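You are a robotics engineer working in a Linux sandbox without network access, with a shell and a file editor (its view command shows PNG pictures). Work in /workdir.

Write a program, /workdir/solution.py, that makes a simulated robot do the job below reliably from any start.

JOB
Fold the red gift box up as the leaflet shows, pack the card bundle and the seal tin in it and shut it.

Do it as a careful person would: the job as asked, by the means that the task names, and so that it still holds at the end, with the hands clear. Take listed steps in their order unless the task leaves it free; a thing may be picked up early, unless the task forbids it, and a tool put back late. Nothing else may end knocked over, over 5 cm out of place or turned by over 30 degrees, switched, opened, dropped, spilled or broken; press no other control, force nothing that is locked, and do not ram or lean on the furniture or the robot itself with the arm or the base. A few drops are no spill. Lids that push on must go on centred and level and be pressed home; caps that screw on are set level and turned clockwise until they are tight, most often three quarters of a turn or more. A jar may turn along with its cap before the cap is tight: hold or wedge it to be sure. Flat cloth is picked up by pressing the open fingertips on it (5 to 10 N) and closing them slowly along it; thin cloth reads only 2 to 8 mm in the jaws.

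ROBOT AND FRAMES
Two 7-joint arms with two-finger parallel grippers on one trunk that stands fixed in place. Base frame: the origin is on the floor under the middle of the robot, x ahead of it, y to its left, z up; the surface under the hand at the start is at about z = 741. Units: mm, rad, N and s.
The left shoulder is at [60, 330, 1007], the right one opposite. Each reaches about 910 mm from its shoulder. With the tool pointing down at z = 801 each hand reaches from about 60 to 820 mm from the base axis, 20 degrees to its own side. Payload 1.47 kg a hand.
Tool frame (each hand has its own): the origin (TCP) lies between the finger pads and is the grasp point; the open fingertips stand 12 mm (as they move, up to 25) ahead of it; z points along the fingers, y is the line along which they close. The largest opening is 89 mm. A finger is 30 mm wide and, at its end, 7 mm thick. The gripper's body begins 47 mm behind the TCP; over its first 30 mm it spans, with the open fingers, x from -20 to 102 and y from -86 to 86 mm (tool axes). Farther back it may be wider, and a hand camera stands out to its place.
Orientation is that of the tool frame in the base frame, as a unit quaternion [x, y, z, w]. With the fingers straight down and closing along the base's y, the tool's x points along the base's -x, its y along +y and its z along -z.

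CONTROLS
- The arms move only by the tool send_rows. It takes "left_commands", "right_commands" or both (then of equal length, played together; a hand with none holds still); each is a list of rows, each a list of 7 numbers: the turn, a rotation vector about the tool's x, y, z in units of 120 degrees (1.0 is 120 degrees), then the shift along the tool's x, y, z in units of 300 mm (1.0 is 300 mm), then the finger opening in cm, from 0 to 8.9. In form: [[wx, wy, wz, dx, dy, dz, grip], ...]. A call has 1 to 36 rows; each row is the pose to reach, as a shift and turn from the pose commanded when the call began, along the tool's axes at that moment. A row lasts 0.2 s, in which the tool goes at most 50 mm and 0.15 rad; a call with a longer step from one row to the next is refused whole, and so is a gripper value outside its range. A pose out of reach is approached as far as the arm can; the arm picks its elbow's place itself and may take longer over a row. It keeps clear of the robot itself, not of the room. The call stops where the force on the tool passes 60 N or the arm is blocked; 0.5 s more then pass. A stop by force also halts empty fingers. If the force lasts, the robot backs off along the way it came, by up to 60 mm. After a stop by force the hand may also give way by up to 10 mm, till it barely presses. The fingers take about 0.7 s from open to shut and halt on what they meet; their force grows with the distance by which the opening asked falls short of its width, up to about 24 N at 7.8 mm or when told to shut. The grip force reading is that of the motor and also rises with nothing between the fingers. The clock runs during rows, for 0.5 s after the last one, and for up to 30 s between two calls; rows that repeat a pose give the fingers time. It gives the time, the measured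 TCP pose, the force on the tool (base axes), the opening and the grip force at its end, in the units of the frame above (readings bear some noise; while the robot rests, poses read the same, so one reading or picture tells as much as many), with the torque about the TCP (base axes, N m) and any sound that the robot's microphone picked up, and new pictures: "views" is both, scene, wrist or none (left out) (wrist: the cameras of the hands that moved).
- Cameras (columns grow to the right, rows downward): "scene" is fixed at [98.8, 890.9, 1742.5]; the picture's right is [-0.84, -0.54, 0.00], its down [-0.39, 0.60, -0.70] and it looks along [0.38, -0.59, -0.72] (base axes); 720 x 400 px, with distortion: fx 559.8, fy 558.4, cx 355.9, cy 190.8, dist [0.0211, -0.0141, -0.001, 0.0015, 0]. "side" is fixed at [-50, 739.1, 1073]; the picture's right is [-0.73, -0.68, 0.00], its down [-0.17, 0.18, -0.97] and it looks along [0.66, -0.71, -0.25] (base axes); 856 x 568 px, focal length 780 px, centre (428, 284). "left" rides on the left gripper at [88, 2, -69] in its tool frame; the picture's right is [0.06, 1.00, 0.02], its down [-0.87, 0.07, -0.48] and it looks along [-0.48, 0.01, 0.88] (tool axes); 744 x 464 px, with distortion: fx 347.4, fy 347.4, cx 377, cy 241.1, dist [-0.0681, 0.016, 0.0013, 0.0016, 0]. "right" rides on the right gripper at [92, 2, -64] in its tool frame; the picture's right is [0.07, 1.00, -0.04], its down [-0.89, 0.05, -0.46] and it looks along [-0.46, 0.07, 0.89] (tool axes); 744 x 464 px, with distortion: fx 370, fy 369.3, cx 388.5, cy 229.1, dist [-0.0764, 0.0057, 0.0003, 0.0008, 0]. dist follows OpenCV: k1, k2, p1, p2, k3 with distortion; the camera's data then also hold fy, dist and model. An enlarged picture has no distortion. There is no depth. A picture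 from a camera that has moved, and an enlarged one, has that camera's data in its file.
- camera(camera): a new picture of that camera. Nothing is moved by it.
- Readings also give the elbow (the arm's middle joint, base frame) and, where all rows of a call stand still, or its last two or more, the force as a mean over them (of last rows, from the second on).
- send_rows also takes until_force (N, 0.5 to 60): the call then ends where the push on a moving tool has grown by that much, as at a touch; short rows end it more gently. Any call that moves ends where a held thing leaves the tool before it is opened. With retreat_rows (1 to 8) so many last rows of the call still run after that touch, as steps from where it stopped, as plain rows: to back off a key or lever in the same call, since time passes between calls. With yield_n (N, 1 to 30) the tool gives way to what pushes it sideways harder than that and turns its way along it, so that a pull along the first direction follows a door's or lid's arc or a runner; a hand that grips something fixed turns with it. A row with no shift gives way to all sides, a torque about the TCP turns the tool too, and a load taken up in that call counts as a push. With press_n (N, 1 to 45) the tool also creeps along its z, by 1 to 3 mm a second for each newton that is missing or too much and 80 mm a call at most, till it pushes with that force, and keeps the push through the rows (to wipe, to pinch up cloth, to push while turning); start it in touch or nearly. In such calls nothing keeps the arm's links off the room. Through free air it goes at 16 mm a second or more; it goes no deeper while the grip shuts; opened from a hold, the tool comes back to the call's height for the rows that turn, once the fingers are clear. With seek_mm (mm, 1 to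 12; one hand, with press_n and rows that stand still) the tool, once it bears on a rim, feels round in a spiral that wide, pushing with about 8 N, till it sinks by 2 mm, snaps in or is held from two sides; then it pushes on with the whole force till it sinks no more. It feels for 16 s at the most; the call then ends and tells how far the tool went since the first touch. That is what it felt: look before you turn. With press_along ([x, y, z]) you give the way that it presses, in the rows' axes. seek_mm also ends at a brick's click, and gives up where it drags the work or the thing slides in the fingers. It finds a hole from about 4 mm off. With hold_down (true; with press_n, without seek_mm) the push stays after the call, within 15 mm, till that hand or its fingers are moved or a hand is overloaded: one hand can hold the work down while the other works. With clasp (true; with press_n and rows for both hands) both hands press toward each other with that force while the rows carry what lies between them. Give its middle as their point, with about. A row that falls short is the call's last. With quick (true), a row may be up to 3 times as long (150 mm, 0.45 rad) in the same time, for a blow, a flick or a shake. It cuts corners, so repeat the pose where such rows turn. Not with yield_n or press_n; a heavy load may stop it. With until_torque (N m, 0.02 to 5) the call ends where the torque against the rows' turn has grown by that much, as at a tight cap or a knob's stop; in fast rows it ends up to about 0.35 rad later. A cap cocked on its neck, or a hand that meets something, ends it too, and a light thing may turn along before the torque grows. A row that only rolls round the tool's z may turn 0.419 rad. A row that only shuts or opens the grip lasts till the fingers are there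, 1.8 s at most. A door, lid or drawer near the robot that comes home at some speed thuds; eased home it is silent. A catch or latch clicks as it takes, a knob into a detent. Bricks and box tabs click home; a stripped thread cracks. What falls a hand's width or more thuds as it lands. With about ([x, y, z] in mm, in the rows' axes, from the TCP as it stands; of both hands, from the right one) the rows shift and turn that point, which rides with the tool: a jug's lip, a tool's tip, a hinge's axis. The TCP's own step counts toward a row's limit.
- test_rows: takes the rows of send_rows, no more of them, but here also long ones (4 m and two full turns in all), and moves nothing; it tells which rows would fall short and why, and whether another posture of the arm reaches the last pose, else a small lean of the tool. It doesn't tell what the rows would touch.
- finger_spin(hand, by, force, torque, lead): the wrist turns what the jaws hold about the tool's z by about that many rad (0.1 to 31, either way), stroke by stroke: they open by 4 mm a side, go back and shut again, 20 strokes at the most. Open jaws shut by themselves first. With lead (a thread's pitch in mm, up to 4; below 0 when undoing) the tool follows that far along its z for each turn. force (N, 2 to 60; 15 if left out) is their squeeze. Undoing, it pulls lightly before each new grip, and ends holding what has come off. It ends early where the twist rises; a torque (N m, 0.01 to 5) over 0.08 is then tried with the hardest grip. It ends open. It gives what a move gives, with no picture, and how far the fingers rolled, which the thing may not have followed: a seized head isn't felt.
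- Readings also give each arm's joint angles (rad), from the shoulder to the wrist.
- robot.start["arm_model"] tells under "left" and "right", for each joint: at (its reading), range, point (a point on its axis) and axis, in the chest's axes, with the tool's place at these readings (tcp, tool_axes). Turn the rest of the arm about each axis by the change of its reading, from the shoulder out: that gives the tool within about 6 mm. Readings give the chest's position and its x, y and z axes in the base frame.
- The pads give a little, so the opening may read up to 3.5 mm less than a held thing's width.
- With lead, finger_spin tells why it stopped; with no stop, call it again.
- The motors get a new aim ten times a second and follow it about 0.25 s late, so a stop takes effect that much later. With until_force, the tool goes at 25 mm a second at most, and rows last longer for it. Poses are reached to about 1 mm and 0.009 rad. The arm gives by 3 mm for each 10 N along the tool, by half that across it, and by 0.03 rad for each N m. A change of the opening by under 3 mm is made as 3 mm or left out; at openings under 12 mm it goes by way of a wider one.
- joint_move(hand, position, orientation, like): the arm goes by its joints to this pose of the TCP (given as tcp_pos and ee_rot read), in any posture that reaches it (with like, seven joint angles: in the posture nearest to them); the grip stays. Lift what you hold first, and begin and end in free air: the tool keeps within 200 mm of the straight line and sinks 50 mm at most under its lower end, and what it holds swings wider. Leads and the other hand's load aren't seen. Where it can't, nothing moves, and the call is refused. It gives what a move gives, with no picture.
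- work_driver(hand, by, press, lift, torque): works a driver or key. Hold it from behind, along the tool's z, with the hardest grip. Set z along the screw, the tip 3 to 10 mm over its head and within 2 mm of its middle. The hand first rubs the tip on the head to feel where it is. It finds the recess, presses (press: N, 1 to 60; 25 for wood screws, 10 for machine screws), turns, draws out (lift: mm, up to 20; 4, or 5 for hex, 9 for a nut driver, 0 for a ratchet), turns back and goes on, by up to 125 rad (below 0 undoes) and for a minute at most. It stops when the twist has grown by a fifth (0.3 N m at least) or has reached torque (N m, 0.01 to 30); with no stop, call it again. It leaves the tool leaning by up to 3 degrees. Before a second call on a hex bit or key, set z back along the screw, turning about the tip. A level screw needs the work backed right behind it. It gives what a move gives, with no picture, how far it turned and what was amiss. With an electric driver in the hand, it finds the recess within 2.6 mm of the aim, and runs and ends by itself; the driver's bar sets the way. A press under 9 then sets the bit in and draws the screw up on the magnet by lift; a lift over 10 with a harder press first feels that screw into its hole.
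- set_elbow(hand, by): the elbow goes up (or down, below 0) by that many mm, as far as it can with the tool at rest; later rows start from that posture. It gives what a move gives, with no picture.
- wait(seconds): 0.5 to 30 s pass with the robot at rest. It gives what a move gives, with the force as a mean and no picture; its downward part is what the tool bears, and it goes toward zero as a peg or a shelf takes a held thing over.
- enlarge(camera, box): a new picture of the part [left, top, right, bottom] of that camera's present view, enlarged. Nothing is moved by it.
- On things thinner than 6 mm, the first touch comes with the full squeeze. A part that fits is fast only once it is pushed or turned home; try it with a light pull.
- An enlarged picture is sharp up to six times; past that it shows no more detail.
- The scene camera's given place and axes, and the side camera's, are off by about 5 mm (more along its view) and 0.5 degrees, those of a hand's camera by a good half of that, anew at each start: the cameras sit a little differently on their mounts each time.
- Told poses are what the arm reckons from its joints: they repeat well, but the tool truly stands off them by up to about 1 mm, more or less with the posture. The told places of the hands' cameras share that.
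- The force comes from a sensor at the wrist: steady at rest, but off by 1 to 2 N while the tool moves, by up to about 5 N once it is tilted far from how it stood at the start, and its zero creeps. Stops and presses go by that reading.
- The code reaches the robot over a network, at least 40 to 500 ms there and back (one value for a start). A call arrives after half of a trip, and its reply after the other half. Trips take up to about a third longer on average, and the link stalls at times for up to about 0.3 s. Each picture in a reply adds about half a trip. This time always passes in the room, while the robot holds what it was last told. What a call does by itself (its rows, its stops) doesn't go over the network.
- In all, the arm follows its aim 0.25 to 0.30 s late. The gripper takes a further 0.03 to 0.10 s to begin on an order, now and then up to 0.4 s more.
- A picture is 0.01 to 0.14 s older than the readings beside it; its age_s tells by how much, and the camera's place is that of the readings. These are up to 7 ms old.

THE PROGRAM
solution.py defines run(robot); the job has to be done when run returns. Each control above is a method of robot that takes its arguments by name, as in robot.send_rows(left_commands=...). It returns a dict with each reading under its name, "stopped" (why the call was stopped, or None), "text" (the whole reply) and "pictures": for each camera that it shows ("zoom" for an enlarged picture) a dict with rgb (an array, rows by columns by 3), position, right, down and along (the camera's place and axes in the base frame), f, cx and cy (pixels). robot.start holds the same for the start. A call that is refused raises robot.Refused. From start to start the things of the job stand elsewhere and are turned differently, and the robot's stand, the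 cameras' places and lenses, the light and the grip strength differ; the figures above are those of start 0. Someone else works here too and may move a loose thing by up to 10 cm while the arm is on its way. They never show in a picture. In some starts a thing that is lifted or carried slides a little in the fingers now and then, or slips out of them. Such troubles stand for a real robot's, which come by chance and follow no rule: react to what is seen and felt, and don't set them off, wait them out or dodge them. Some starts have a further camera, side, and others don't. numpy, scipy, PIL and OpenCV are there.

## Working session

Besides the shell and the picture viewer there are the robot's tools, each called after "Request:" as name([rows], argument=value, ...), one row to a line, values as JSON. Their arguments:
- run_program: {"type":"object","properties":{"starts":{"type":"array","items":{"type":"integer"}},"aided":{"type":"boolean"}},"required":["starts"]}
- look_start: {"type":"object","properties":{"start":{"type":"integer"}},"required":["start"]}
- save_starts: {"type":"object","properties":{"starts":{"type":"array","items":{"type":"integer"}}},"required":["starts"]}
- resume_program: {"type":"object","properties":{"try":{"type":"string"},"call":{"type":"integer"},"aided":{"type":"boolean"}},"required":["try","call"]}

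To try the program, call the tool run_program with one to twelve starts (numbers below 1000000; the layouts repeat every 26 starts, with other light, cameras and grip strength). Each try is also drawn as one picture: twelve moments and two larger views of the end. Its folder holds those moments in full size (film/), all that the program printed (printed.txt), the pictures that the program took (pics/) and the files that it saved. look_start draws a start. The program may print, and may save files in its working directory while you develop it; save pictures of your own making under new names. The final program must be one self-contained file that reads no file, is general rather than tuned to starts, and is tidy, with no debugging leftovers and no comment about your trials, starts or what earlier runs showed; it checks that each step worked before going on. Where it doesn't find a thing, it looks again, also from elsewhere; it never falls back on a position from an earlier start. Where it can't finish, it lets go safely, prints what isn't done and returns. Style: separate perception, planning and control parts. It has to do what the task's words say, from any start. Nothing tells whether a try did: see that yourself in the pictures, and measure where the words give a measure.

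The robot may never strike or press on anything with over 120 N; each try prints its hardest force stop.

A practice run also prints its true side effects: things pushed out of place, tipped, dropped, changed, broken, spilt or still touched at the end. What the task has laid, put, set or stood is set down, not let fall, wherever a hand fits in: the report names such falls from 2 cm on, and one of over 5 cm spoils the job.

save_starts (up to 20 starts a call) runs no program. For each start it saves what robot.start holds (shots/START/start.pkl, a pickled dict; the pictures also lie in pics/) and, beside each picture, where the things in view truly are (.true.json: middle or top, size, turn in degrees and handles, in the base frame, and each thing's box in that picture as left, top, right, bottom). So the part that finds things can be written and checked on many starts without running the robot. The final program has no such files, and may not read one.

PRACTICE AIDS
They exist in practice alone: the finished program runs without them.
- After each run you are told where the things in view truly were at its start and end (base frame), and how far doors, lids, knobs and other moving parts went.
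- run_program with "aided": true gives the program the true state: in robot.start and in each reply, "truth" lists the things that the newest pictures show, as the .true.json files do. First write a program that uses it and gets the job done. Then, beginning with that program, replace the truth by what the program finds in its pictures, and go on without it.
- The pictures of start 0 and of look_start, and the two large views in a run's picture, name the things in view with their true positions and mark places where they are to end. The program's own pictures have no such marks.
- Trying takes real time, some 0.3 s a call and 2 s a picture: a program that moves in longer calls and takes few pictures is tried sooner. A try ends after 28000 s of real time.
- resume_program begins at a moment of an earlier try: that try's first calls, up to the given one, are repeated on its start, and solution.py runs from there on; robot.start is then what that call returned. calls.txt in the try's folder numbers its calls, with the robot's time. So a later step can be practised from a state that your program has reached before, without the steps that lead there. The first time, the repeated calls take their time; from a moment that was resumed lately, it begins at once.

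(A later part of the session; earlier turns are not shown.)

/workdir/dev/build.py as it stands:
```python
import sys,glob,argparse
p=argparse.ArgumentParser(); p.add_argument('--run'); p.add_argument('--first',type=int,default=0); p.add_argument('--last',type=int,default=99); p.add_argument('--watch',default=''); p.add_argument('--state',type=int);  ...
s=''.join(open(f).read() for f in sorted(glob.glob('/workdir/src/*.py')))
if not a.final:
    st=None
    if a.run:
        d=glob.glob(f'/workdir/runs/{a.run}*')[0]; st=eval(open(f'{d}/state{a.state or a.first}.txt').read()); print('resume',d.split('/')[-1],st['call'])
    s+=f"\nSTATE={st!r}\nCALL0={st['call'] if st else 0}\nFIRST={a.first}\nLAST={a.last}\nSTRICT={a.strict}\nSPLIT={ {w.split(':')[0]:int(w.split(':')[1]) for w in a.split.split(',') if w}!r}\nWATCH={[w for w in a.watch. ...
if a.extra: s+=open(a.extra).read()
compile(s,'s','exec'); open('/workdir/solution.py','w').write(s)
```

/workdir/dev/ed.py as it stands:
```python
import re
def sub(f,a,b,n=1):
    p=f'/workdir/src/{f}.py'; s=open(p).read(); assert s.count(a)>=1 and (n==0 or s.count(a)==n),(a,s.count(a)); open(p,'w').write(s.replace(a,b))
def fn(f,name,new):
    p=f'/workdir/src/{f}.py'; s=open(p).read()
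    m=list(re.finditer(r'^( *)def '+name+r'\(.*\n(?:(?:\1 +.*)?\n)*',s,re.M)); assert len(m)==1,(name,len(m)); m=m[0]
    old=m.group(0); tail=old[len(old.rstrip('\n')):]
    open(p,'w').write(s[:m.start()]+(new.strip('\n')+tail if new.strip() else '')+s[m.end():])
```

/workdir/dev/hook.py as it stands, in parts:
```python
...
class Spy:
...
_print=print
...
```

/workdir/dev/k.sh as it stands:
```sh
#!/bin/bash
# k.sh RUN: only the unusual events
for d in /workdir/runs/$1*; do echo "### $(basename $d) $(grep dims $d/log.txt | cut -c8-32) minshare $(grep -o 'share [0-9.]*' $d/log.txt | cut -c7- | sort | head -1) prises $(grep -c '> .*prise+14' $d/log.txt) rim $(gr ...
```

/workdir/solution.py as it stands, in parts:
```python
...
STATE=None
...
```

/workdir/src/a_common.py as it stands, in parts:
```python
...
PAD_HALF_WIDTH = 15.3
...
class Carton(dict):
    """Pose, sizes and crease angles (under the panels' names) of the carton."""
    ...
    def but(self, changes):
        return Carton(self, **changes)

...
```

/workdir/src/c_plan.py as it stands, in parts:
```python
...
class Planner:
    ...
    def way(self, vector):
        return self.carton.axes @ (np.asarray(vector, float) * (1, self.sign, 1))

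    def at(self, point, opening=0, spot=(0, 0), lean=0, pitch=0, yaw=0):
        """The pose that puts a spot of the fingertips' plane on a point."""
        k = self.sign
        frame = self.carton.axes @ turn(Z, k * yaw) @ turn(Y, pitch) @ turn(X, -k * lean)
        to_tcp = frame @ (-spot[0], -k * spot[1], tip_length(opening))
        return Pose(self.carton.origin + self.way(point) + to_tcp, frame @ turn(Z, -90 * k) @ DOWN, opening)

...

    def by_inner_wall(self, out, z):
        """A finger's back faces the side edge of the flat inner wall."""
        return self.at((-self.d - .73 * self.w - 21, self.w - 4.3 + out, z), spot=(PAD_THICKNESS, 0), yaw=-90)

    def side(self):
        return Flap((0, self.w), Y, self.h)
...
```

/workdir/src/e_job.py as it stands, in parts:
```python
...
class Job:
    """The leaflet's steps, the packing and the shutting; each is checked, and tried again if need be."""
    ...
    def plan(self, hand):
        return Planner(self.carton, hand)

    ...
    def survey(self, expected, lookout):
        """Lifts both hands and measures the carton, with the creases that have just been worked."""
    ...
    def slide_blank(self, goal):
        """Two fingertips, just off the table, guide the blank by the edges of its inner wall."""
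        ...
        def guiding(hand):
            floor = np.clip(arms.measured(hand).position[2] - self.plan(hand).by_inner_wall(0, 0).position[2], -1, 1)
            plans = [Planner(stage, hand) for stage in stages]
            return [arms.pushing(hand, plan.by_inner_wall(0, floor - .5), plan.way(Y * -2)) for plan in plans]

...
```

Request:
run_program(starts=[41,80,82,85,91])

```text
start 41: the program ran to its end; ended at 613 s after 282 calls; force stops 0; side effects: none; picture: runs/056_start41/film.png
truly, at the start (base frame, mm): red gift box middle [570.0, 34.0, 751.0], turned -80.0 degrees; card bundle middle [569.0, 225.0, 757.0], turned -53.0 degrees; red gift box inside top [572.0, 34.0, 752.0], turned -80.0 degrees; seal tin middle [624.0, -302.0, 757.0], turned -64.0 degrees; red gift box right front ear middle [496.0, -86.0, 751.0], turned to -0.0 degrees (shut 90.0, open 0.0); red gift box inner wall middle [429.0, 9.0, 751.0], turned to 0.0 degrees (shut 90.0, open 0.0); red gift box wall top middle [455.0, 13.0, 751.0], turned to -0.0 degrees (shut 90.0, open 0.0); red gift box right side middle [588.0, -69.0, 751.0], turned to 0.0 degrees (shut 90.0, open 0.0); red gift box front wall middle [480.0, 18.0, 751.0], turned to -0.0 degrees (shut 90.0, open 0.0); red gift box left front ear middle [459.0, 120.0, 751.0], turned to -0.0 degrees (shut 90.0, open 0.0); red gift box right back ear middle [677.0, -53.0, 751.0], turned to 0.0 degrees (shut 90.0, open 0.0); red gift box left side middle [552.0, 137.0, 751.0], turned to 0.0 degrees (shut 90.0, open 0.0); red gift box back wall middle [659.0, 50.0, 751.0], turned to -0.0 degrees (shut 90.0, open 0.0); red gift box left back ear middle [641.0, 152.0, 751.0], turned to 0.0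 degrees (shut 90.0, open 0.0); red gift box right lid wing middle [763.0, -28.0, 751.0], turned to 0.0 degrees (shut 90.0, open 0.0); red gift box lid middle [744.0, 65.0, 751.0], turned to 0.0 degrees (shut 90.0, open 0.0)
truly, at the end (base frame, mm): red gift box middle [484.0, -2.0, 751.0], turned -90.0 degrees; red gift box inside top [486.0, -2.0, 752.0], turned -90.0 degrees; red gift box left back ear middle [549.0, 54.0, 774.0], turned to 89.4 degrees (shut 90.0, open 0.0); red gift box right back ear middle [549.0, -59.0, 774.0], turned to 89.4 degrees (shut 90.0, open 0.0); red gift box back wall middle [553.0, -2.0, 774.0], turned to 87.2 degrees (shut 90.0, open 0.0); red gift box lid middle [491.0, -2.0, 796.0], turned to 93.3 degrees (shut 90.0, open 0.0); red gift box left lid wing middle [489.0, 76.0, 779.0], turned to 88.1 degrees (shut 90.0, open 0.0); red gift box right lid wing middle [489.0, -80.0, 779.0], turned to 88.4 degrees (shut 90.0, open 0.0); red gift box left side middle [484.0, 80.0, 774.0], turned to 89.3 degrees (shut 90.0, open 0.0); red gift box right side middle [484.0, -84.0, 774.0], turned to 89.3 degrees (shut 90.0, open 0.0); red gift box wall top middle [419.0, -2.0, 797.0], turned to 87.0 degrees (shut 90.0, open 0.0); red gift box left front ear middle [420.0, 51.0, 774.0], turned to 89.6 degrees (shut 90.0, open 0.0); red gift box lid flap middle [428.0, -2.0, 777.0], turned to 86.2 degrees (shut 90.0, open 0.0); red gift box inner wall middle [423.0, -2.0, 774.0], turned to 92.1 degrees (shut 90.0, open 0.0); red gift box front wall middle [416.0, -2.0, 774.0], turned to 89.4 degrees (shut 90.0, open 0.0); leaflet middle [1023.0, 5.0, 882.0], turned -89.0 degrees
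truly, parts that move: red gift box right front ear turns from 90 (shut) to 0 (open) degrees: -0 at the start, -19.1 to 154.5 on the way, 89.6 at the end; red gift box inner wall turns from 90 (shut) to 0 (open) degrees: 0 at the start, 0 to 108.3 on the way, 92.1 at the end; red gift box wall top turns from 90 (shut) to 0 (open) degrees: -0 at the start, -0 to 91.7 on the way, 87 at the end; red gift box right side turns from 90 (shut) to 0 (open) degrees: 0 at the start, 0 to 142.8 on the way, 89.3 at the end; red gift box front wall turns from 90 (shut) to 0 (open) degrees: -0 at the start, -0 to 93 on the way, 89.4 at the end; red gift box left front ear turns from 90 (shut) to 0 (open) degrees: -0 at the start, -20.7 to 154.6 on the way, 89.6 at the end; red gift box right back ear turns from 90 (shut) to 0 (open) degrees: 0 at the start, -19.1 to 160.3 on the way, 89.4 at the end; red gift box left side turns from 90 (shut) to 0 (open) degrees: 0 at the start, 0 to 143.4 on the way, 89.3 at the end
END True shutting the lid

start 80: the program ran to its end; ended at 649 s after 279 calls; force stops 0; side effects: none; picture: runs/056_start80/film.png
truly, at the start (base frame, mm): red gift box middle [489.0, -80.0, 733.0], turned -44.0 degrees; card bundle middle [466.0, 249.0, 740.0], turned -122.0 degrees; red gift box inside top [491.0, -78.0, 735.0], turned -44.0 degrees; seal tin middle [559.0, -235.0, 741.0], turned -93.0 degrees; red gift box left back ear middle [475.0, 53.0, 733.0], turned to 0.0 degrees (shut 90.0, open 0.0); red gift box left lid wing middle [541.0, 105.0, 733.0], turned to 0.0 degrees (shut 90.0, open 0.0); red gift box left side middle [416.0, -7.0, 733.0], turned to 0.0 degrees (shut 90.0, open 0.0); red gift box wall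 top middle [412.0, -158.0, 733.0], turned to -0.0 degrees (shut 90.0, open 0.0); red gift box inner wall middle [394.0, -176.0, 733.0], turned to 0.0 degrees (shut 90.0, open 0.0); red gift box front wall middle [430.0, -140.0, 733.0], turned to -0.0 degrees (shut 90.0, open 0.0); red gift box right front ear middle [501.0, -215.0, 733.0], turned to -0.0 degrees (shut 90.0, open 0.0); red gift box back wall middle [549.0, -19.0, 733.0], turned to -0.0 degrees (shut 90.0, open 0.0); red gift box lid middle [605.0, 38.0, 733.0], turned to -0.0 degrees (shut 90.0, open 0.0); red gift box left front ear middle [353.0, -70.0, 733.0], turned to -0.0 degrees (shut 90.0, open 0.0); red gift box right side middle [563.0, -152.0, 733.0], turned to 0.0 degrees (shut 90.0, open 0.0); red gift box lid flap middle [658.0, 92.0, 733.0], turned to 0.0 degrees (shut 90.0, open 0.0)
truly, at the end (base frame, mm): red gift box middle [435.0, 1.0, 733.0], turned -90.0 degrees; red gift box inside top [436.0, 1.0, 735.0], turned -90.0 degrees; red gift box right back ear middle [495.0, -56.0, 755.0], turned to 89.3 degrees (shut 90.0, open 0.0); red gift box left back ear middle [495.0, 58.0, 755.0], turned to 89.3 degrees (shut 90.0, open 0.0); red gift box back wall middle [499.0, 1.0, 755.0], turned to 87.1 degrees (shut 90.0, open 0.0); red gift box lid middle [442.0, 1.0, 777.0], turned to 93.5 degrees (shut 90.0, open 0.0); red gift box right lid wing middle [440.0, -76.0, 761.0], turned to 89.9 degrees (shut 90.0, open 0.0); red gift box left lid wing middle [439.0, 78.0, 761.0], turned to 89.2 degrees (shut 90.0, open 0.0); red gift box right side middle [435.0, -81.0, 755.0], turned to 89.6 degrees (shut 90.0, open 0.0); red gift box left side middle [435.0, 83.0, 755.0], turned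 to 89.6 degrees (shut 90.0, open 0.0); red gift box wall top middle [375.0, 1.0, 777.0], turned to 89.5 degrees (shut 90.0, open 0.0); red gift box lid flap middle [383.0, 1.0, 758.0], turned to 86.0 degrees (shut 90.0, open 0.0); red gift box left front ear middle [375.0, 53.0, 756.0], turned to 89.6 degrees (shut 90.0, open 0.0); red gift box inner wall middle [379.0, 1.0, 756.0], turned to 89.5 degrees (shut 90.0, open 0.0); red gift box front wall middle [371.0, 1.0, 755.0], turned to 89.3 degrees (shut 90.0, open 0.0); leaflet middle [955.0, 70.0, 865.0], turned -93.0 degrees
truly, parts that move: red gift box left back ear turns from 90 (shut) to 0 (open) degrees: 0 at the start, -22.5 to 157.6 on the way, 89.3 at the end; red gift box left lid wing turns from 90 (shut) to 0 (open) degrees: 0 at the start, 0 to 153.5 on the way, 89.2 at the end; red gift box left side turns from 90 (shut) to 0 (open) degrees: 0 at the start, 0 to 144 on the way, 89.6 at the end; red gift box wall top turns from 90 (shut) to 0 (open) degrees: -0 at the start, -0.1 to 98.2 on the way, 89.5 at the end; red gift box inner wall turns from 90 (shut) to 0 (open) degrees: 0 at the start, -0.2 to 108.6 on the way, 89.5 at the end; red gift box front wall turns from 90 (shut) to 0 (open) degrees: -0 at the start, -0 to 92.5 on the way, 89.3 at the end; red gift box right front ear turns from 90 (shut) to 0 (open) degrees: -0 at the start, -24.4 to 154.9 on the way, 89.6 at the end; red gift box back wall turns from 90 (shut) to 0 (open) degrees: -0 at the start, -0.4 to 90.8 on the way, 87.1 at the end
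END True shutting the lid

start 82: the program ran to its end; ended at 717 s after 298 calls; force stops 1, the hardest at 60 N; side effects: none; picture: runs/056_start82/film.png
truly, at the start (base frame, mm): red gift box middle [460.0, -79.0, 738.0], turned -94.0 degrees; card bundle middle [427.0, 248.0, 745.0], turned -49.0 degrees; red gift box inside top [462.0, -79.0, 740.0], turned -94.0 degrees; seal tin middle [384.0, -285.0, 745.0], turned -55.0 degrees; red gift box right side middle [453.0, -192.0, 738.0], turned to -0.0 degrees (shut 90.0, open 0.0); red gift box right back ear middle [542.0, -197.0, 738.0], turned to 0.0 degrees (shut 90.0, open 0.0); red gift box right front ear middle [358.0, -185.0, 738.0], turned to -0.0 degrees (shut 90.0, open 0.0); red gift box right lid wing middle [631.0, -192.0, 738.0], turned to 0.0 degrees (shut 90.0, open 0.0); red gift box back wall middle [550.0, -85.0, 738.0], turned to -0.0 degrees (shut 90.0, open 0.0); red gift box front wall middle [370.0, -73.0, 738.0], turned to -0.0 degrees (shut 90.0, open 0.0); red gift box left side middle [467.0, 33.0, 738.0], turned to -0.0 degrees (shut 90.0, open 0.0); red gift box left front ear middle [373.0, 39.0, 738.0], turned to -0.0 degrees (shut 90.0, open 0.0); red gift box wall top middle [342.0, -72.0, 738.0], turned to -0.0 degrees (shut 90.0, open 0.0); red gift box lid middle [635.0, -91.0, 738.0], turned to -0.0 degrees (shut 90.0, open 0.0); red gift box inner wall middle [316.0, -70.0, 738.0], turned to 0.0 degrees (shut 90.0, open 0.0); red gift box left back ear middle [557.0, 27.0, 738.0], turned to 0.0 degrees (shut 90.0, open 0.0)
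truly, at the end (base frame, mm): red gift box middle [434.0, 0.0, 738.0], turned -90.0 degrees; red gift box right back ear middle [497.0, -61.0, 762.0], turned to 89.4 degrees (shut 90.0, open 0.0); red gift box left back ear middle [497.0, 62.0, 762.0], turned to 89.4 degrees (shut 90.0, open 0.0); red gift box back wall middle [501.0, 1.0, 762.0], turned to 87.4 degrees (shut 90.0, open 0.0); red gift box lid middle [441.0, 1.0, 785.0], turned to 93.5 degrees (shut 90.0, open 0.0); red gift box left lid wing middle [438.0, 85.0, 767.0], turned to 89.3 degrees (shut 90.0, open 0.0); red gift box right lid wing middle [439.0, -84.0, 767.0], turned to 88.6 degrees (shut 90.0, open 0.0); red gift box left side middle [434.0, 89.0, 762.0], turned to 89.3 degrees (shut 90.0, open 0.0); red gift box right side middle [434.0, -88.0, 762.0], turned to 89.3 degrees (shut 90.0, open 0.0); red gift box wall top middle [370.0, 0.0, 786.0], turned to 86.0 degrees (shut 90.0, open 0.0); red gift box left front ear middle [370.0, 58.0, 762.0], turned to 89.6 degrees (shut 90.0, open 0.0); red gift box lid flap middle [379.0, 0.0, 765.0], turned to 86.2 degrees (shut 90.0, open 0.0); red gift box inner wall middle [374.0, 0.0, 763.0], turned to 93.2 degrees (shut 90.0, open 0.0); red gift box front wall middle [367.0, 0.0, 762.0], turned to 89.4 degrees (shut 90.0, open 0.0); leaflet middle [890.0, -17.0, 869.0], turned -95.0 degrees; stamp cleaner bottle middle [864.0, 370.0, 849.0], turned -84.0 degrees
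truly, parts that move: red gift box right side turns from 90 (shut) to 0 (open) degrees: -0 at the start, -0 to 145.4 on the way, 89.3 at the end; red gift box right back ear turns from 90 (shut) to 0 (open) degrees: 0 at the start, -26.3 to 158.5 on the way, 89.4 at the end; red gift box right front ear turns from 90 (shut) to 0 (open) degrees: -0 at the start, -26.3 to 155.3 on the way, 89.6 at the end; red gift box right lid wing turns from 90 (shut) to 0 (open) degrees: 0 at the start, 0 to 152.4 on the way, 88.6 at the end; red gift box back wall turns from 90 (shut) to 0 (open) degrees: -0 at the start, -0.7 to 90.6 on the way, 87.4 at the end; red gift box front wall turns from 90 (shut) to 0 (open) degrees: -0 at the start, -0.1 to 92.2 on the way, 89.4 at the end; red gift box left side turns from 90 (shut) to 0 (open) degrees: -0 at the start, -0 to 145.3 on the way, 89.3 at the end; red gift box left front ear turns from 90 (shut) to 0 (open) degrees: -0 at the start, -26 to 154.3 on the way, 89.6 at the end
The left side: a move was stopped in row 7 (right hand): the force on the tool passed its limit at 60 N (the readings are from after the stop); the commanded pose is now the measured one
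END True shutting the lid

start 85: the program ran to its end; ended at 714 s after 297 calls; force stops 0; side effects: none; picture: runs/056_start85/film.png
truly, at the start (base frame, mm): red gift box middle [516.0, -67.0, 747.0], turned -110.0 degrees; card bundle middle [530.0, 267.0, 755.0], turned -38.0 degrees; red gift box inside top [518.0, -68.0, 749.0], turned -110.0 degrees; seal tin middle [475.0, -246.0, 755.0], turned -116.0 degrees; red gift box left front ear middle [467.0, 67.0, 747.0], turned to -0.0 degrees (shut 90.0, open 0.0); red gift box right front ear middle [392.0, -137.0, 747.0], turned to -0.0 degrees (shut 90.0, open 0.0); red gift box right side middle [478.0, -169.0, 747.0], turned to -0.0 degrees (shut 90.0, open 0.0); red gift box right back ear middle [563.0, -200.0, 747.0], turned to 0.0 degrees (shut 90.0, open 0.0); red gift box left side middle [553.0, 35.0, 747.0], turned to -0.0 degrees (shut 90.0, open 0.0); red gift box inner wall middle [378.0, -16.0, 747.0], turned to -0.0 degrees (shut 90.0, open 0.0); red gift box wall top middle [404.0, -26.0, 747.0], turned to -0.0 degrees (shut 90.0, open 0.0); red gift box front wall middle [431.0, -36.0, 747.0], turned to -0.0 degrees (shut 90.0, open 0.0); red gift box back wall middle [601.0, -98.0, 747.0], turned to -0.0 degrees (shut 90.0, open 0.0); red gift box right lid wing middle [650.0, -220.0, 747.0], turned to 0.0 degrees (shut 90.0, open 0.0); red gift box left back ear middle [638.0, 4.0, 747.0], turned to 0.0 degrees (shut 90.0, open 0.0); stamp cleaner bottle middle [711.0, 351.0, 858.0], turned -76.0 degrees
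truly, at the end (base frame, mm): red gift box middle [433.0, -2.0, 747.0], turned -90.0 degrees; card bundle middle [434.0, 34.0, 758.0], turned 0.0 degrees; red gift box inside top [435.0, -2.0, 749.0], turned -90.0 degrees; seal tin middle [437.0, -38.0, 758.0], turned 169.0 degrees; red gift box left back ear middle [495.0, 53.0, 772.0], turned to 90.0 degrees (shut 90.0, open 0.0); red gift box right back ear middle [495.0, -57.0, 772.0], turned to 90.2 degrees (shut 90.0, open 0.0); red gift box back wall middle [499.0, -2.0, 773.0], turned to 87.5 degrees (shut 90.0, open 0.0); red gift box lid middle [440.0, -2.0, 797.0], turned to 92.6 degrees (shut 90.0, open 0.0); red gift box left lid wing middle [437.0, 77.0, 779.0], turned to 91.3 degrees (shut 90.0, open 0.0); red gift box right lid wing middle [437.0, -81.0, 779.0], turned to 90.6 degrees (shut 90.0, open 0.0); red gift box left side middle [433.0, 81.0, 773.0], turned to 90.5 degrees (shut 90.0, open 0.0); red gift box right side middle [433.0, -85.0, 773.0], turned to 90.7 degrees (shut 90.0, open 0.0); red gift box wall top middle [371.0, -2.0, 798.0], turned to 90.1 degrees (shut 90.0, open 0.0); red gift box lid flap middle [379.0, -2.0, 777.0], turned to 87.1 degrees (shut 90.0, open 0.0); red gift box inner wall middle [375.0, -2.0, 773.0], turned to 89.1 degrees (shut 90.0, open 0.0); red gift box front wall middle [368.0, -2.0, 773.0], turned to 89.4 degrees (shut 90.0, open 0.0)
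truly, parts that move: red gift box left front ear turns from 90 (shut) to 0 (open) degrees: -0 at the start, -27 to 157.8 on the way, 89.6 at the end; red gift box right front ear turns from 90 (shut) to 0 (open) degrees: -0 at the start, -25 to 160.6 on the way, 89.6 at the end; red gift box right side turns from 90 (shut) to 0 (open) degrees: -0 at the start, -0 to 145.1 on the way, 90.7 at the end; red gift box right back ear turns from 90 (shut) to 0 (open) degrees: 0 at the start, -24.9 to 160.5 on the way, 90.2 at the end; red gift box left side turns from 90 (shut) to 0 (open) degrees: -0 at the start, -0 to 145.8 on the way, 90.5 at the end; red gift box inner wall turns from 90 (shut) to 0 (open) degrees: -0 at the start, -0.1 to 108.6 on the way, 89.1 at the end; red gift box wall top turns from 90 (shut) to 0 (open) degrees: -0 at the start, -0 to 98.3 on the way, 90.1 at the end; red gift box front wall turns from 90 (shut) to 0 (open) degrees: -0 at the start, -0 to 90.7 on the way, 89.4 at the end
Packing the card bundle: the card bundle slipped from the fingers
END True shutting the lid

start 91: the program ran to its end; ended at 658 s after 276 calls; force stops 0; side effects: none; picture: runs/056_start91/film.png
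truly, at the start (base frame, mm): red gift box middle [406.0, 21.0, 736.0], turned -102.0 degrees; card bundle middle [368.0, 206.0, 743.0], turned -15.0 degrees; red gift box inside top [408.0, 21.0, 738.0], turned -102.0 degrees; seal tin middle [400.0, -282.0, 743.0], turned -112.0 degrees; red gift box left back ear middle [520.0, 111.0, 736.0], turned to 0.0 degrees (shut 90.0, open 0.0); red gift box left side middle [428.0, 130.0, 736.0], turned to -0.0 degrees (shut 90.0, open 0.0); red gift box left lid wing middle [608.0, 82.0, 736.0], turned to 0.0 degrees (shut 90.0, open 0.0); red gift box left front ear middle [335.0, 149.0, 736.0], turned to -0.0 degrees (shut 90.0, open 0.0); red gift box back wall middle [498.0, 2.0, 736.0], turned to -0.0 degrees (shut 90.0, open 0.0); stamp cleaner bottle middle [360.0, -464.0, 847.0], turned 116.0 degrees; red gift box lid middle [585.0, -15.0, 736.0], turned to -0.0 degrees (shut 90.0, open 0.0); red gift box front wall middle [313.0, 40.0, 736.0], turned to -0.0 degrees (shut 90.0, open 0.0); red gift box right side middle [384.0, -87.0, 736.0], turned to -0.0 degrees (shut 90.0, open 0.0); red gift box right back ear middle [475.0, -106.0, 736.0], turned to 0.0 degrees (shut 90.0, open 0.0); red gift box wall top middle [285.0, 46.0, 736.0], turned to -0.0 degrees (shut 90.0, open 0.0); red gift box inner wall middle [257.0, 52.0, 736.0], turned to -0.0 degrees (shut 90.0, open 0.0)
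truly, at the end (base frame, mm): red gift box middle [433.0, -7.0, 736.0], turned -91.0 degrees; red gift box right back ear middle [498.0, -64.0, 762.0], turned to 89.6 degrees (shut 90.0, open 0.0); red gift box left back ear middle [499.0, 48.0, 761.0], turned to 90.3 degrees (shut 90.0, open 0.0); red gift box back wall middle [503.0, -8.0, 762.0], turned to 87.6 degrees (shut 90.0, open 0.0); red gift box lid middle [440.0, -7.0, 787.0], turned to 92.6 degrees (shut 90.0, open 0.0); red gift box left lid wing middle [438.0, 73.0, 768.0], turned to 90.5 degrees (shut 90.0, open 0.0); red gift box right lid wing middle [437.0, -87.0, 768.0], turned to 90.2 degrees (shut 90.0, open 0.0); red gift box left side middle [434.0, 77.0, 762.0], turned to 91.3 degrees (shut 90.0, open 0.0); red gift box right side middle [432.0, -92.0, 762.0], turned to 90.2 degrees (shut 90.0, open 0.0); red gift box wall top middle [368.0, -6.0, 788.0], turned to 89.6 degrees (shut 90.0, open 0.0); red gift box lid flap middle [376.0, -6.0, 766.0], turned to 87.1 degrees (shut 90.0, open 0.0); leaflet middle [851.0, -152.0, 867.0], turned -82.0 degrees; red gift box inner wall middle [372.0, -6.0, 762.0], turned to 89.6 degrees (shut 90.0, open 0.0); red gift box front wall middle [365.0, -6.0, 762.0], turned to 89.5 degrees (shut 90.0, open 0.0)
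truly, parts that move: red gift box left back ear turns from 90 (shut) to 0 (open) degrees: 0 at the start, -27.9 to 162.4 on the way, 90.3 at the end; red gift box left side turns from 90 (shut) to 0 (open) degrees: -0 at the start, -0 to 146.7 on the way, 91.3 at the end; red gift box left lid wing turns from 90 (shut) to 0 (open) degrees: 0 at the start, 0 to 155.3 on the way, 90.5 at the end; red gift box left front ear turns from 90 (shut) to 0 (open) degrees: -0 at the start, -27.9 to 162.5 on the way, 89.6 at the end; red gift box back wall turns from 90 (shut) to 0 (open) degrees: -0 at the start, -1 to 90.5 on the way, 87.6 at the end; red gift box lid turns from 90 (shut) to 0 (open) degrees: -0 at the start, -29.4 to 92.6 on the way, 92.6 at the end; red gift box front wall turns from 90 (shut) to 0 (open) degrees: -0 at the start, -0 to 90.6 on the way, 89.5 at the end; red gift box right side turns from 90 (shut) to 0 (open) degrees: -0 at the start, -0 to 147 on the way, 90.2 at the end
END True shutting the lid
```

```bash
cd /workdir; dev/k.sh 056; grep -h 'slide_blank+15' runs/056*/log.txt | cut -c22-140 | tr -s ' '
```

```text
### 056_start41 [163.8 136.   45.9 749.6] minshare 0.81 prises 6 rim 1
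[1 bring 564 -1] [11 bring 402 -1] 17: END True shutting the lid t 611.0 real 719
### 056_start80 [163.  126.   43.7 731.8] minshare 0.82 prises 6 rim 1
[1 bring 485 0] [11 bring 408 0] 17: END True shutting the lid t 646.5 real 749
### 056_start82 [176.9 132.7  48.1 736.7] minshare 0.82 prises 6 rim 2
[1 bring 458 0] 1:   ! 27 stopped in row 7 (right hand): the force on the tool passed its limit at 60 N (the readings are from after the stop); the c
1:  PRINT The left side: a move was stopped in row 7 (right hand): the force on the tool passed its limit at 60 N (the readings are f
[1 bring 458 0] [11 bring 390 0] 17: END True shutting the lid t 713.9 real 840
### 056_start85 [166.5 130.2  50.1 745.4] minshare 0.80 prises 6 rim 1
:   ! 18 left : row 9 (row 9: the arm is stretched; short by 38.0 mm and 0.052 rad)
:   ! 19 left : row 1 (row 1: the arm is stretched; short by 36.0 mm and 0.052 rad)
[1 bring 505 0] [11 bring 389 0] 15:  PRINT Packing the card bundle: the card bundle slipped from the fingers
15:  RETRY packing the card bundle
17: END True shutting the lid t 711.3 real 825
### 056_start91 [169.5 136.2  51.5 734.6] minshare 0.82 prises 6 rim 1
[1 bring 414 -6] [11 bring 380 -6] 17: END True shutting the lid t 654.7 real 775
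 l[-143.4 75.9 -0.2] F[-1.1 4.5 2.3] w0 r[-172.5 -89.2 -0.5] F[ 0.5 -3.2 0.8] w0
 l[ 13.6 218.5 0.7] F[-0.1 3. -0.5] w0 r[-105.5 102.8 0.1] F[ 0.1 -5. 3.5] w0
 l[-152.3 94.4 0. ] F[ 0.4 1.8 -0.1] w0 r[-152. -87. 0.] F[-1.3 -1.8 1. ] w0
 l[-162.1 155.1 0.1] F[-0.3 2. 0. ] w0 r[-150.5 -25.2 0.1] F[-0.6 -4.7 5.4] w0
 l[-201.3 87. 0.7] F[1.3 4.5 1.8] w0 r[-142.1 -74. 0.3] F[-0.9 -5.5 3. ] w0
 l[-153.4 29.4 0.3] F[0.9 6.6 3.2] w0 r[-117.7 -141.7 0. ] F[-0.7 -3.7 2.9] w0
```

```bash
cd /workdir && cp -r src src_056 && python - <<'E'
import sys; sys.path.insert(0,'dev')
from ed import *
fn('c_plan','by_inner_wall','''
    def by_inner_wall(self, out, z):
        """The shut fingers' narrow side faces the side edge of the flat inner wall."""
        return self.at((-self.d - .73 * self.w - 15, self.w - 4.3 + out, z), spot=(0, -PAD_HALF_WIDTH))
''')
sub('e_job','floor - .5), plan.way(Y * -2))','floor), plan.way(Y * -2.5))')
E
cat > dev/x2.py <<'E'

def run(robot):
    global SPY
    SPY=s=Spy(robot); J=s.job=Job(s); J.carton=Carton(STATE['carton']); J.mounts={h:np.array(v) for h,v in STATE['mounts'].items()}; c0=J.carton
    for dx,y in ((0,0),(25,-50),(0,-75),(0,0),(30,30),(0,0)):
        try: J.slide_blank(J.carton.but(dict(x=c0.x+dx,y=y,yaw=0)))
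        except Failure as e: _print(str(e)[:60])
        J.survey({},150); _print(np.array([J.carton.x-c0.x-dx,J.carton.y-y,J.carton.yaw]))
E
python dev/build.py --run 056_start82 --first 1 --extra dev/x2.py
```

```text
resume 056_start82 22
```

Request:
resume_program(try="056_start82", call=22)

```text
start 82: the program ran to its end; ended at 138 s after 54 calls; force stops 0; side effects: none; picture: runs/057_start82/film.png
truly, at the start (base frame, mm): red gift box middle [460.0, -79.0, 738.0], turned -94.0 degrees; card bundle middle [427.0, 248.0, 745.0], turned -49.0 degrees; red gift box inside top [462.0, -79.0, 740.0], turned -94.0 degrees; seal tin middle [384.0, -285.0, 745.0], turned -55.0 degrees; red gift box right side middle [453.0, -192.0, 738.0], turned to -0.0 degrees (shut 90.0, open 0.0); red gift box right back ear middle [542.0, -197.0, 738.0], turned to 0.0 degrees (shut 90.0, open 0.0); red gift box right front ear middle [358.0, -185.0, 738.0], turned to -0.0 degrees (shut 90.0, open 0.0); red gift box right lid wing middle [631.0, -192.0, 738.0], turned to 0.0 degrees (shut 90.0, open 0.0); red gift box back wall middle [550.0, -85.0, 738.0], turned to -0.0 degrees (shut 90.0, open 0.0); red gift box front wall middle [370.0, -73.0, 738.0], turned to -0.0 degrees (shut 90.0, open 0.0); red gift box left side middle [467.0, 33.0, 738.0], turned to -0.0 degrees (shut 90.0, open 0.0); red gift box left front ear middle [373.0, 39.0, 738.0], turned to -0.0 degrees (shut 90.0, open 0.0); red gift box wall top middle [342.0, -72.0, 738.0], turned to -0.0 degrees (shut 90.0, open 0.0); red gift box lid middle [635.0, -91.0, 738.0], turned to -0.0 degrees (shut 90.0, open 0.0); red gift box inner wall middle [316.0, -70.0, 738.0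], turned to 0.0 degrees (shut 90.0, open 0.0); red gift box left back ear middle [557.0, 27.0, 738.0], turned to 0.0 degrees (shut 90.0, open 0.0)
truly, at the end (base frame, mm): red gift box middle [460.0, 0.0, 738.0], turned -90.0 degrees; card bundle middle [427.0, 248.0, 745.0], turned -49.0 degrees; red gift box inside top [462.0, 0.0, 740.0], turned -90.0 degrees; seal tin middle [384.0, -285.0, 745.0], turned -55.0 degrees; red gift box left lid wing middle [638.0, 103.0, 738.0], turned to 0.1 degrees (shut 90.0, open 0.0); red gift box right lid wing middle [639.0, -100.0, 738.0], turned to 0.2 degrees (shut 90.0, open 0.0); red gift box right back ear middle [551.0, -111.0, 738.0], turned to 0.1 degrees (shut 90.0, open 0.0); red gift box left back ear middle [550.0, 113.0, 738.0], turned to 0.3 degrees (shut 90.0, open 0.0); red gift box lid middle [636.0, 1.0, 738.0], turned to -0.1 degrees (shut 90.0, open 0.0); red gift box back wall middle [551.0, 1.0, 738.0], turned to 0.0 degrees (shut 90.0, open 0.0); red gift box lid flap middle [717.0, 2.0, 738.0], turned to -0.0 degrees (shut 90.0, open 0.0); red gift box right side middle [461.0, -112.0, 738.0], turned to 0.3 degrees (shut 90.0, open 0.0); red gift box left side middle [460.0, 113.0, 738.0], turned to 0.2 degrees (shut 90.0, open 0.0); leaflet middle [890.0, -17.0, 869.0], turned -95.0 degrees; red gift box right front ear middle [366.0, -112.0, 738.0], turned to -0.0 degrees (shut 90.0, open 0.0); red gift box left front ear middle [365.0, 112.0, 738.0], turned to 0.0 degrees (shut 90.0, open 0.0)
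truly, parts that move: red gift box right side turns from 90 (shut) to 0 (open) degrees: -0 at the start, -0 to 0.3 on the way, 0.3 at the end; red gift box right back ear turns from 90 (shut) to 0 (open) degrees: 0 at the start, 0 to 0.1 on the way, 0.1 at the end; red gift box right front ear turns from 90 (shut) to 0 (open) degrees: -0 at the start, -0 to -0 on the way, -0 at the end; red gift box right lid wing turns from 90 (shut) to 0 (open) degrees: 0 at the start, 0 to 0.2 on the way, 0.2 at the end; red gift box back wall turns from 90 (shut) to 0 (open) degrees: -0 at the start, -0 to -0 on the way, 0 at the end; red gift box front wall turns from 90 (shut) to 0 (open) degrees: -0 at the start, -0 to 0.1 on the way, 0 at the end; red gift box left side turns from 90 (shut) to 0 (open) degrees: -0 at the start, -0 to 0.2 on the way, 0.2 at the end; red gift box left front ear turns from 90 (shut) to 0 (open) degrees: -0 at the start, -0 to -0 on the way, 0 at the end
[-0.  -1.5 -0.5]
[ 0.6 -0.6  0.1]
[0.3 0.5 0.5]
[ 0.6 -2.1 -0.8]
[ 0.6 -0.2  0.1]
[ 0.3 -0.1  0.2]
```

```bash
cd /workdir && diff -r src src_056; cat dev/x2.py; wc -l src/*.py
```

```text
diff -r src/c_plan.py src_056/c_plan.py
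92,93c92,93
<         """The shut fingers' narrow side faces the side edge of the flat inner wall."""
<         return self.at((-self.d - .73 * self.w - 15, self.w - 4.3 + out, z), spot=(0, -PAD_HALF_WIDTH))
---
>         """A finger's back faces the side edge of the flat inner wall."""
>         return self.at((-self.d - .73 * self.w - 21, self.w - 4.3 + out, z), spot=(PAD_THICKNESS, 0), yaw=-90)
diff -r src/e_job.py src_056/e_job.py
158c158
<             return [arms.pushing(hand, plan.by_inner_wall(0, floor), plan.way(Y * -2.5)) for plan in plans]
---
>             return [arms.pushing(hand, plan.by_inner_wall(0, floor - .5), plan.way(Y * -2)) for plan in plans]

def run(robot):
    global SPY
    SPY=s=Spy(robot); J=s.job=Job(s); J.carton=Carton(STATE['carton']); J.mounts={h:np.array(v) for h,v in STATE['mounts'].items()}; c0=J.carton
    for dx,y in ((0,0),(25,-50),(0,-75),(0,0),(30,30),(0,0)):
        try: J.slide_blank(J.carton.but(dict(x=c0.x+dx,y=y,yaw=0)))
        except Failure as e: _print(str(e)[:60])
        J.survey({},150); _print(np.array([J.carton.x-c0.x-dx,J.carton.y-y,J.carton.yaw]))
  159 src/a_common.py
  301 src/b_vision.py
  264 src/c_plan.py
  172 src/d_control.py
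  523 src/e_job.py
 1419 total
```

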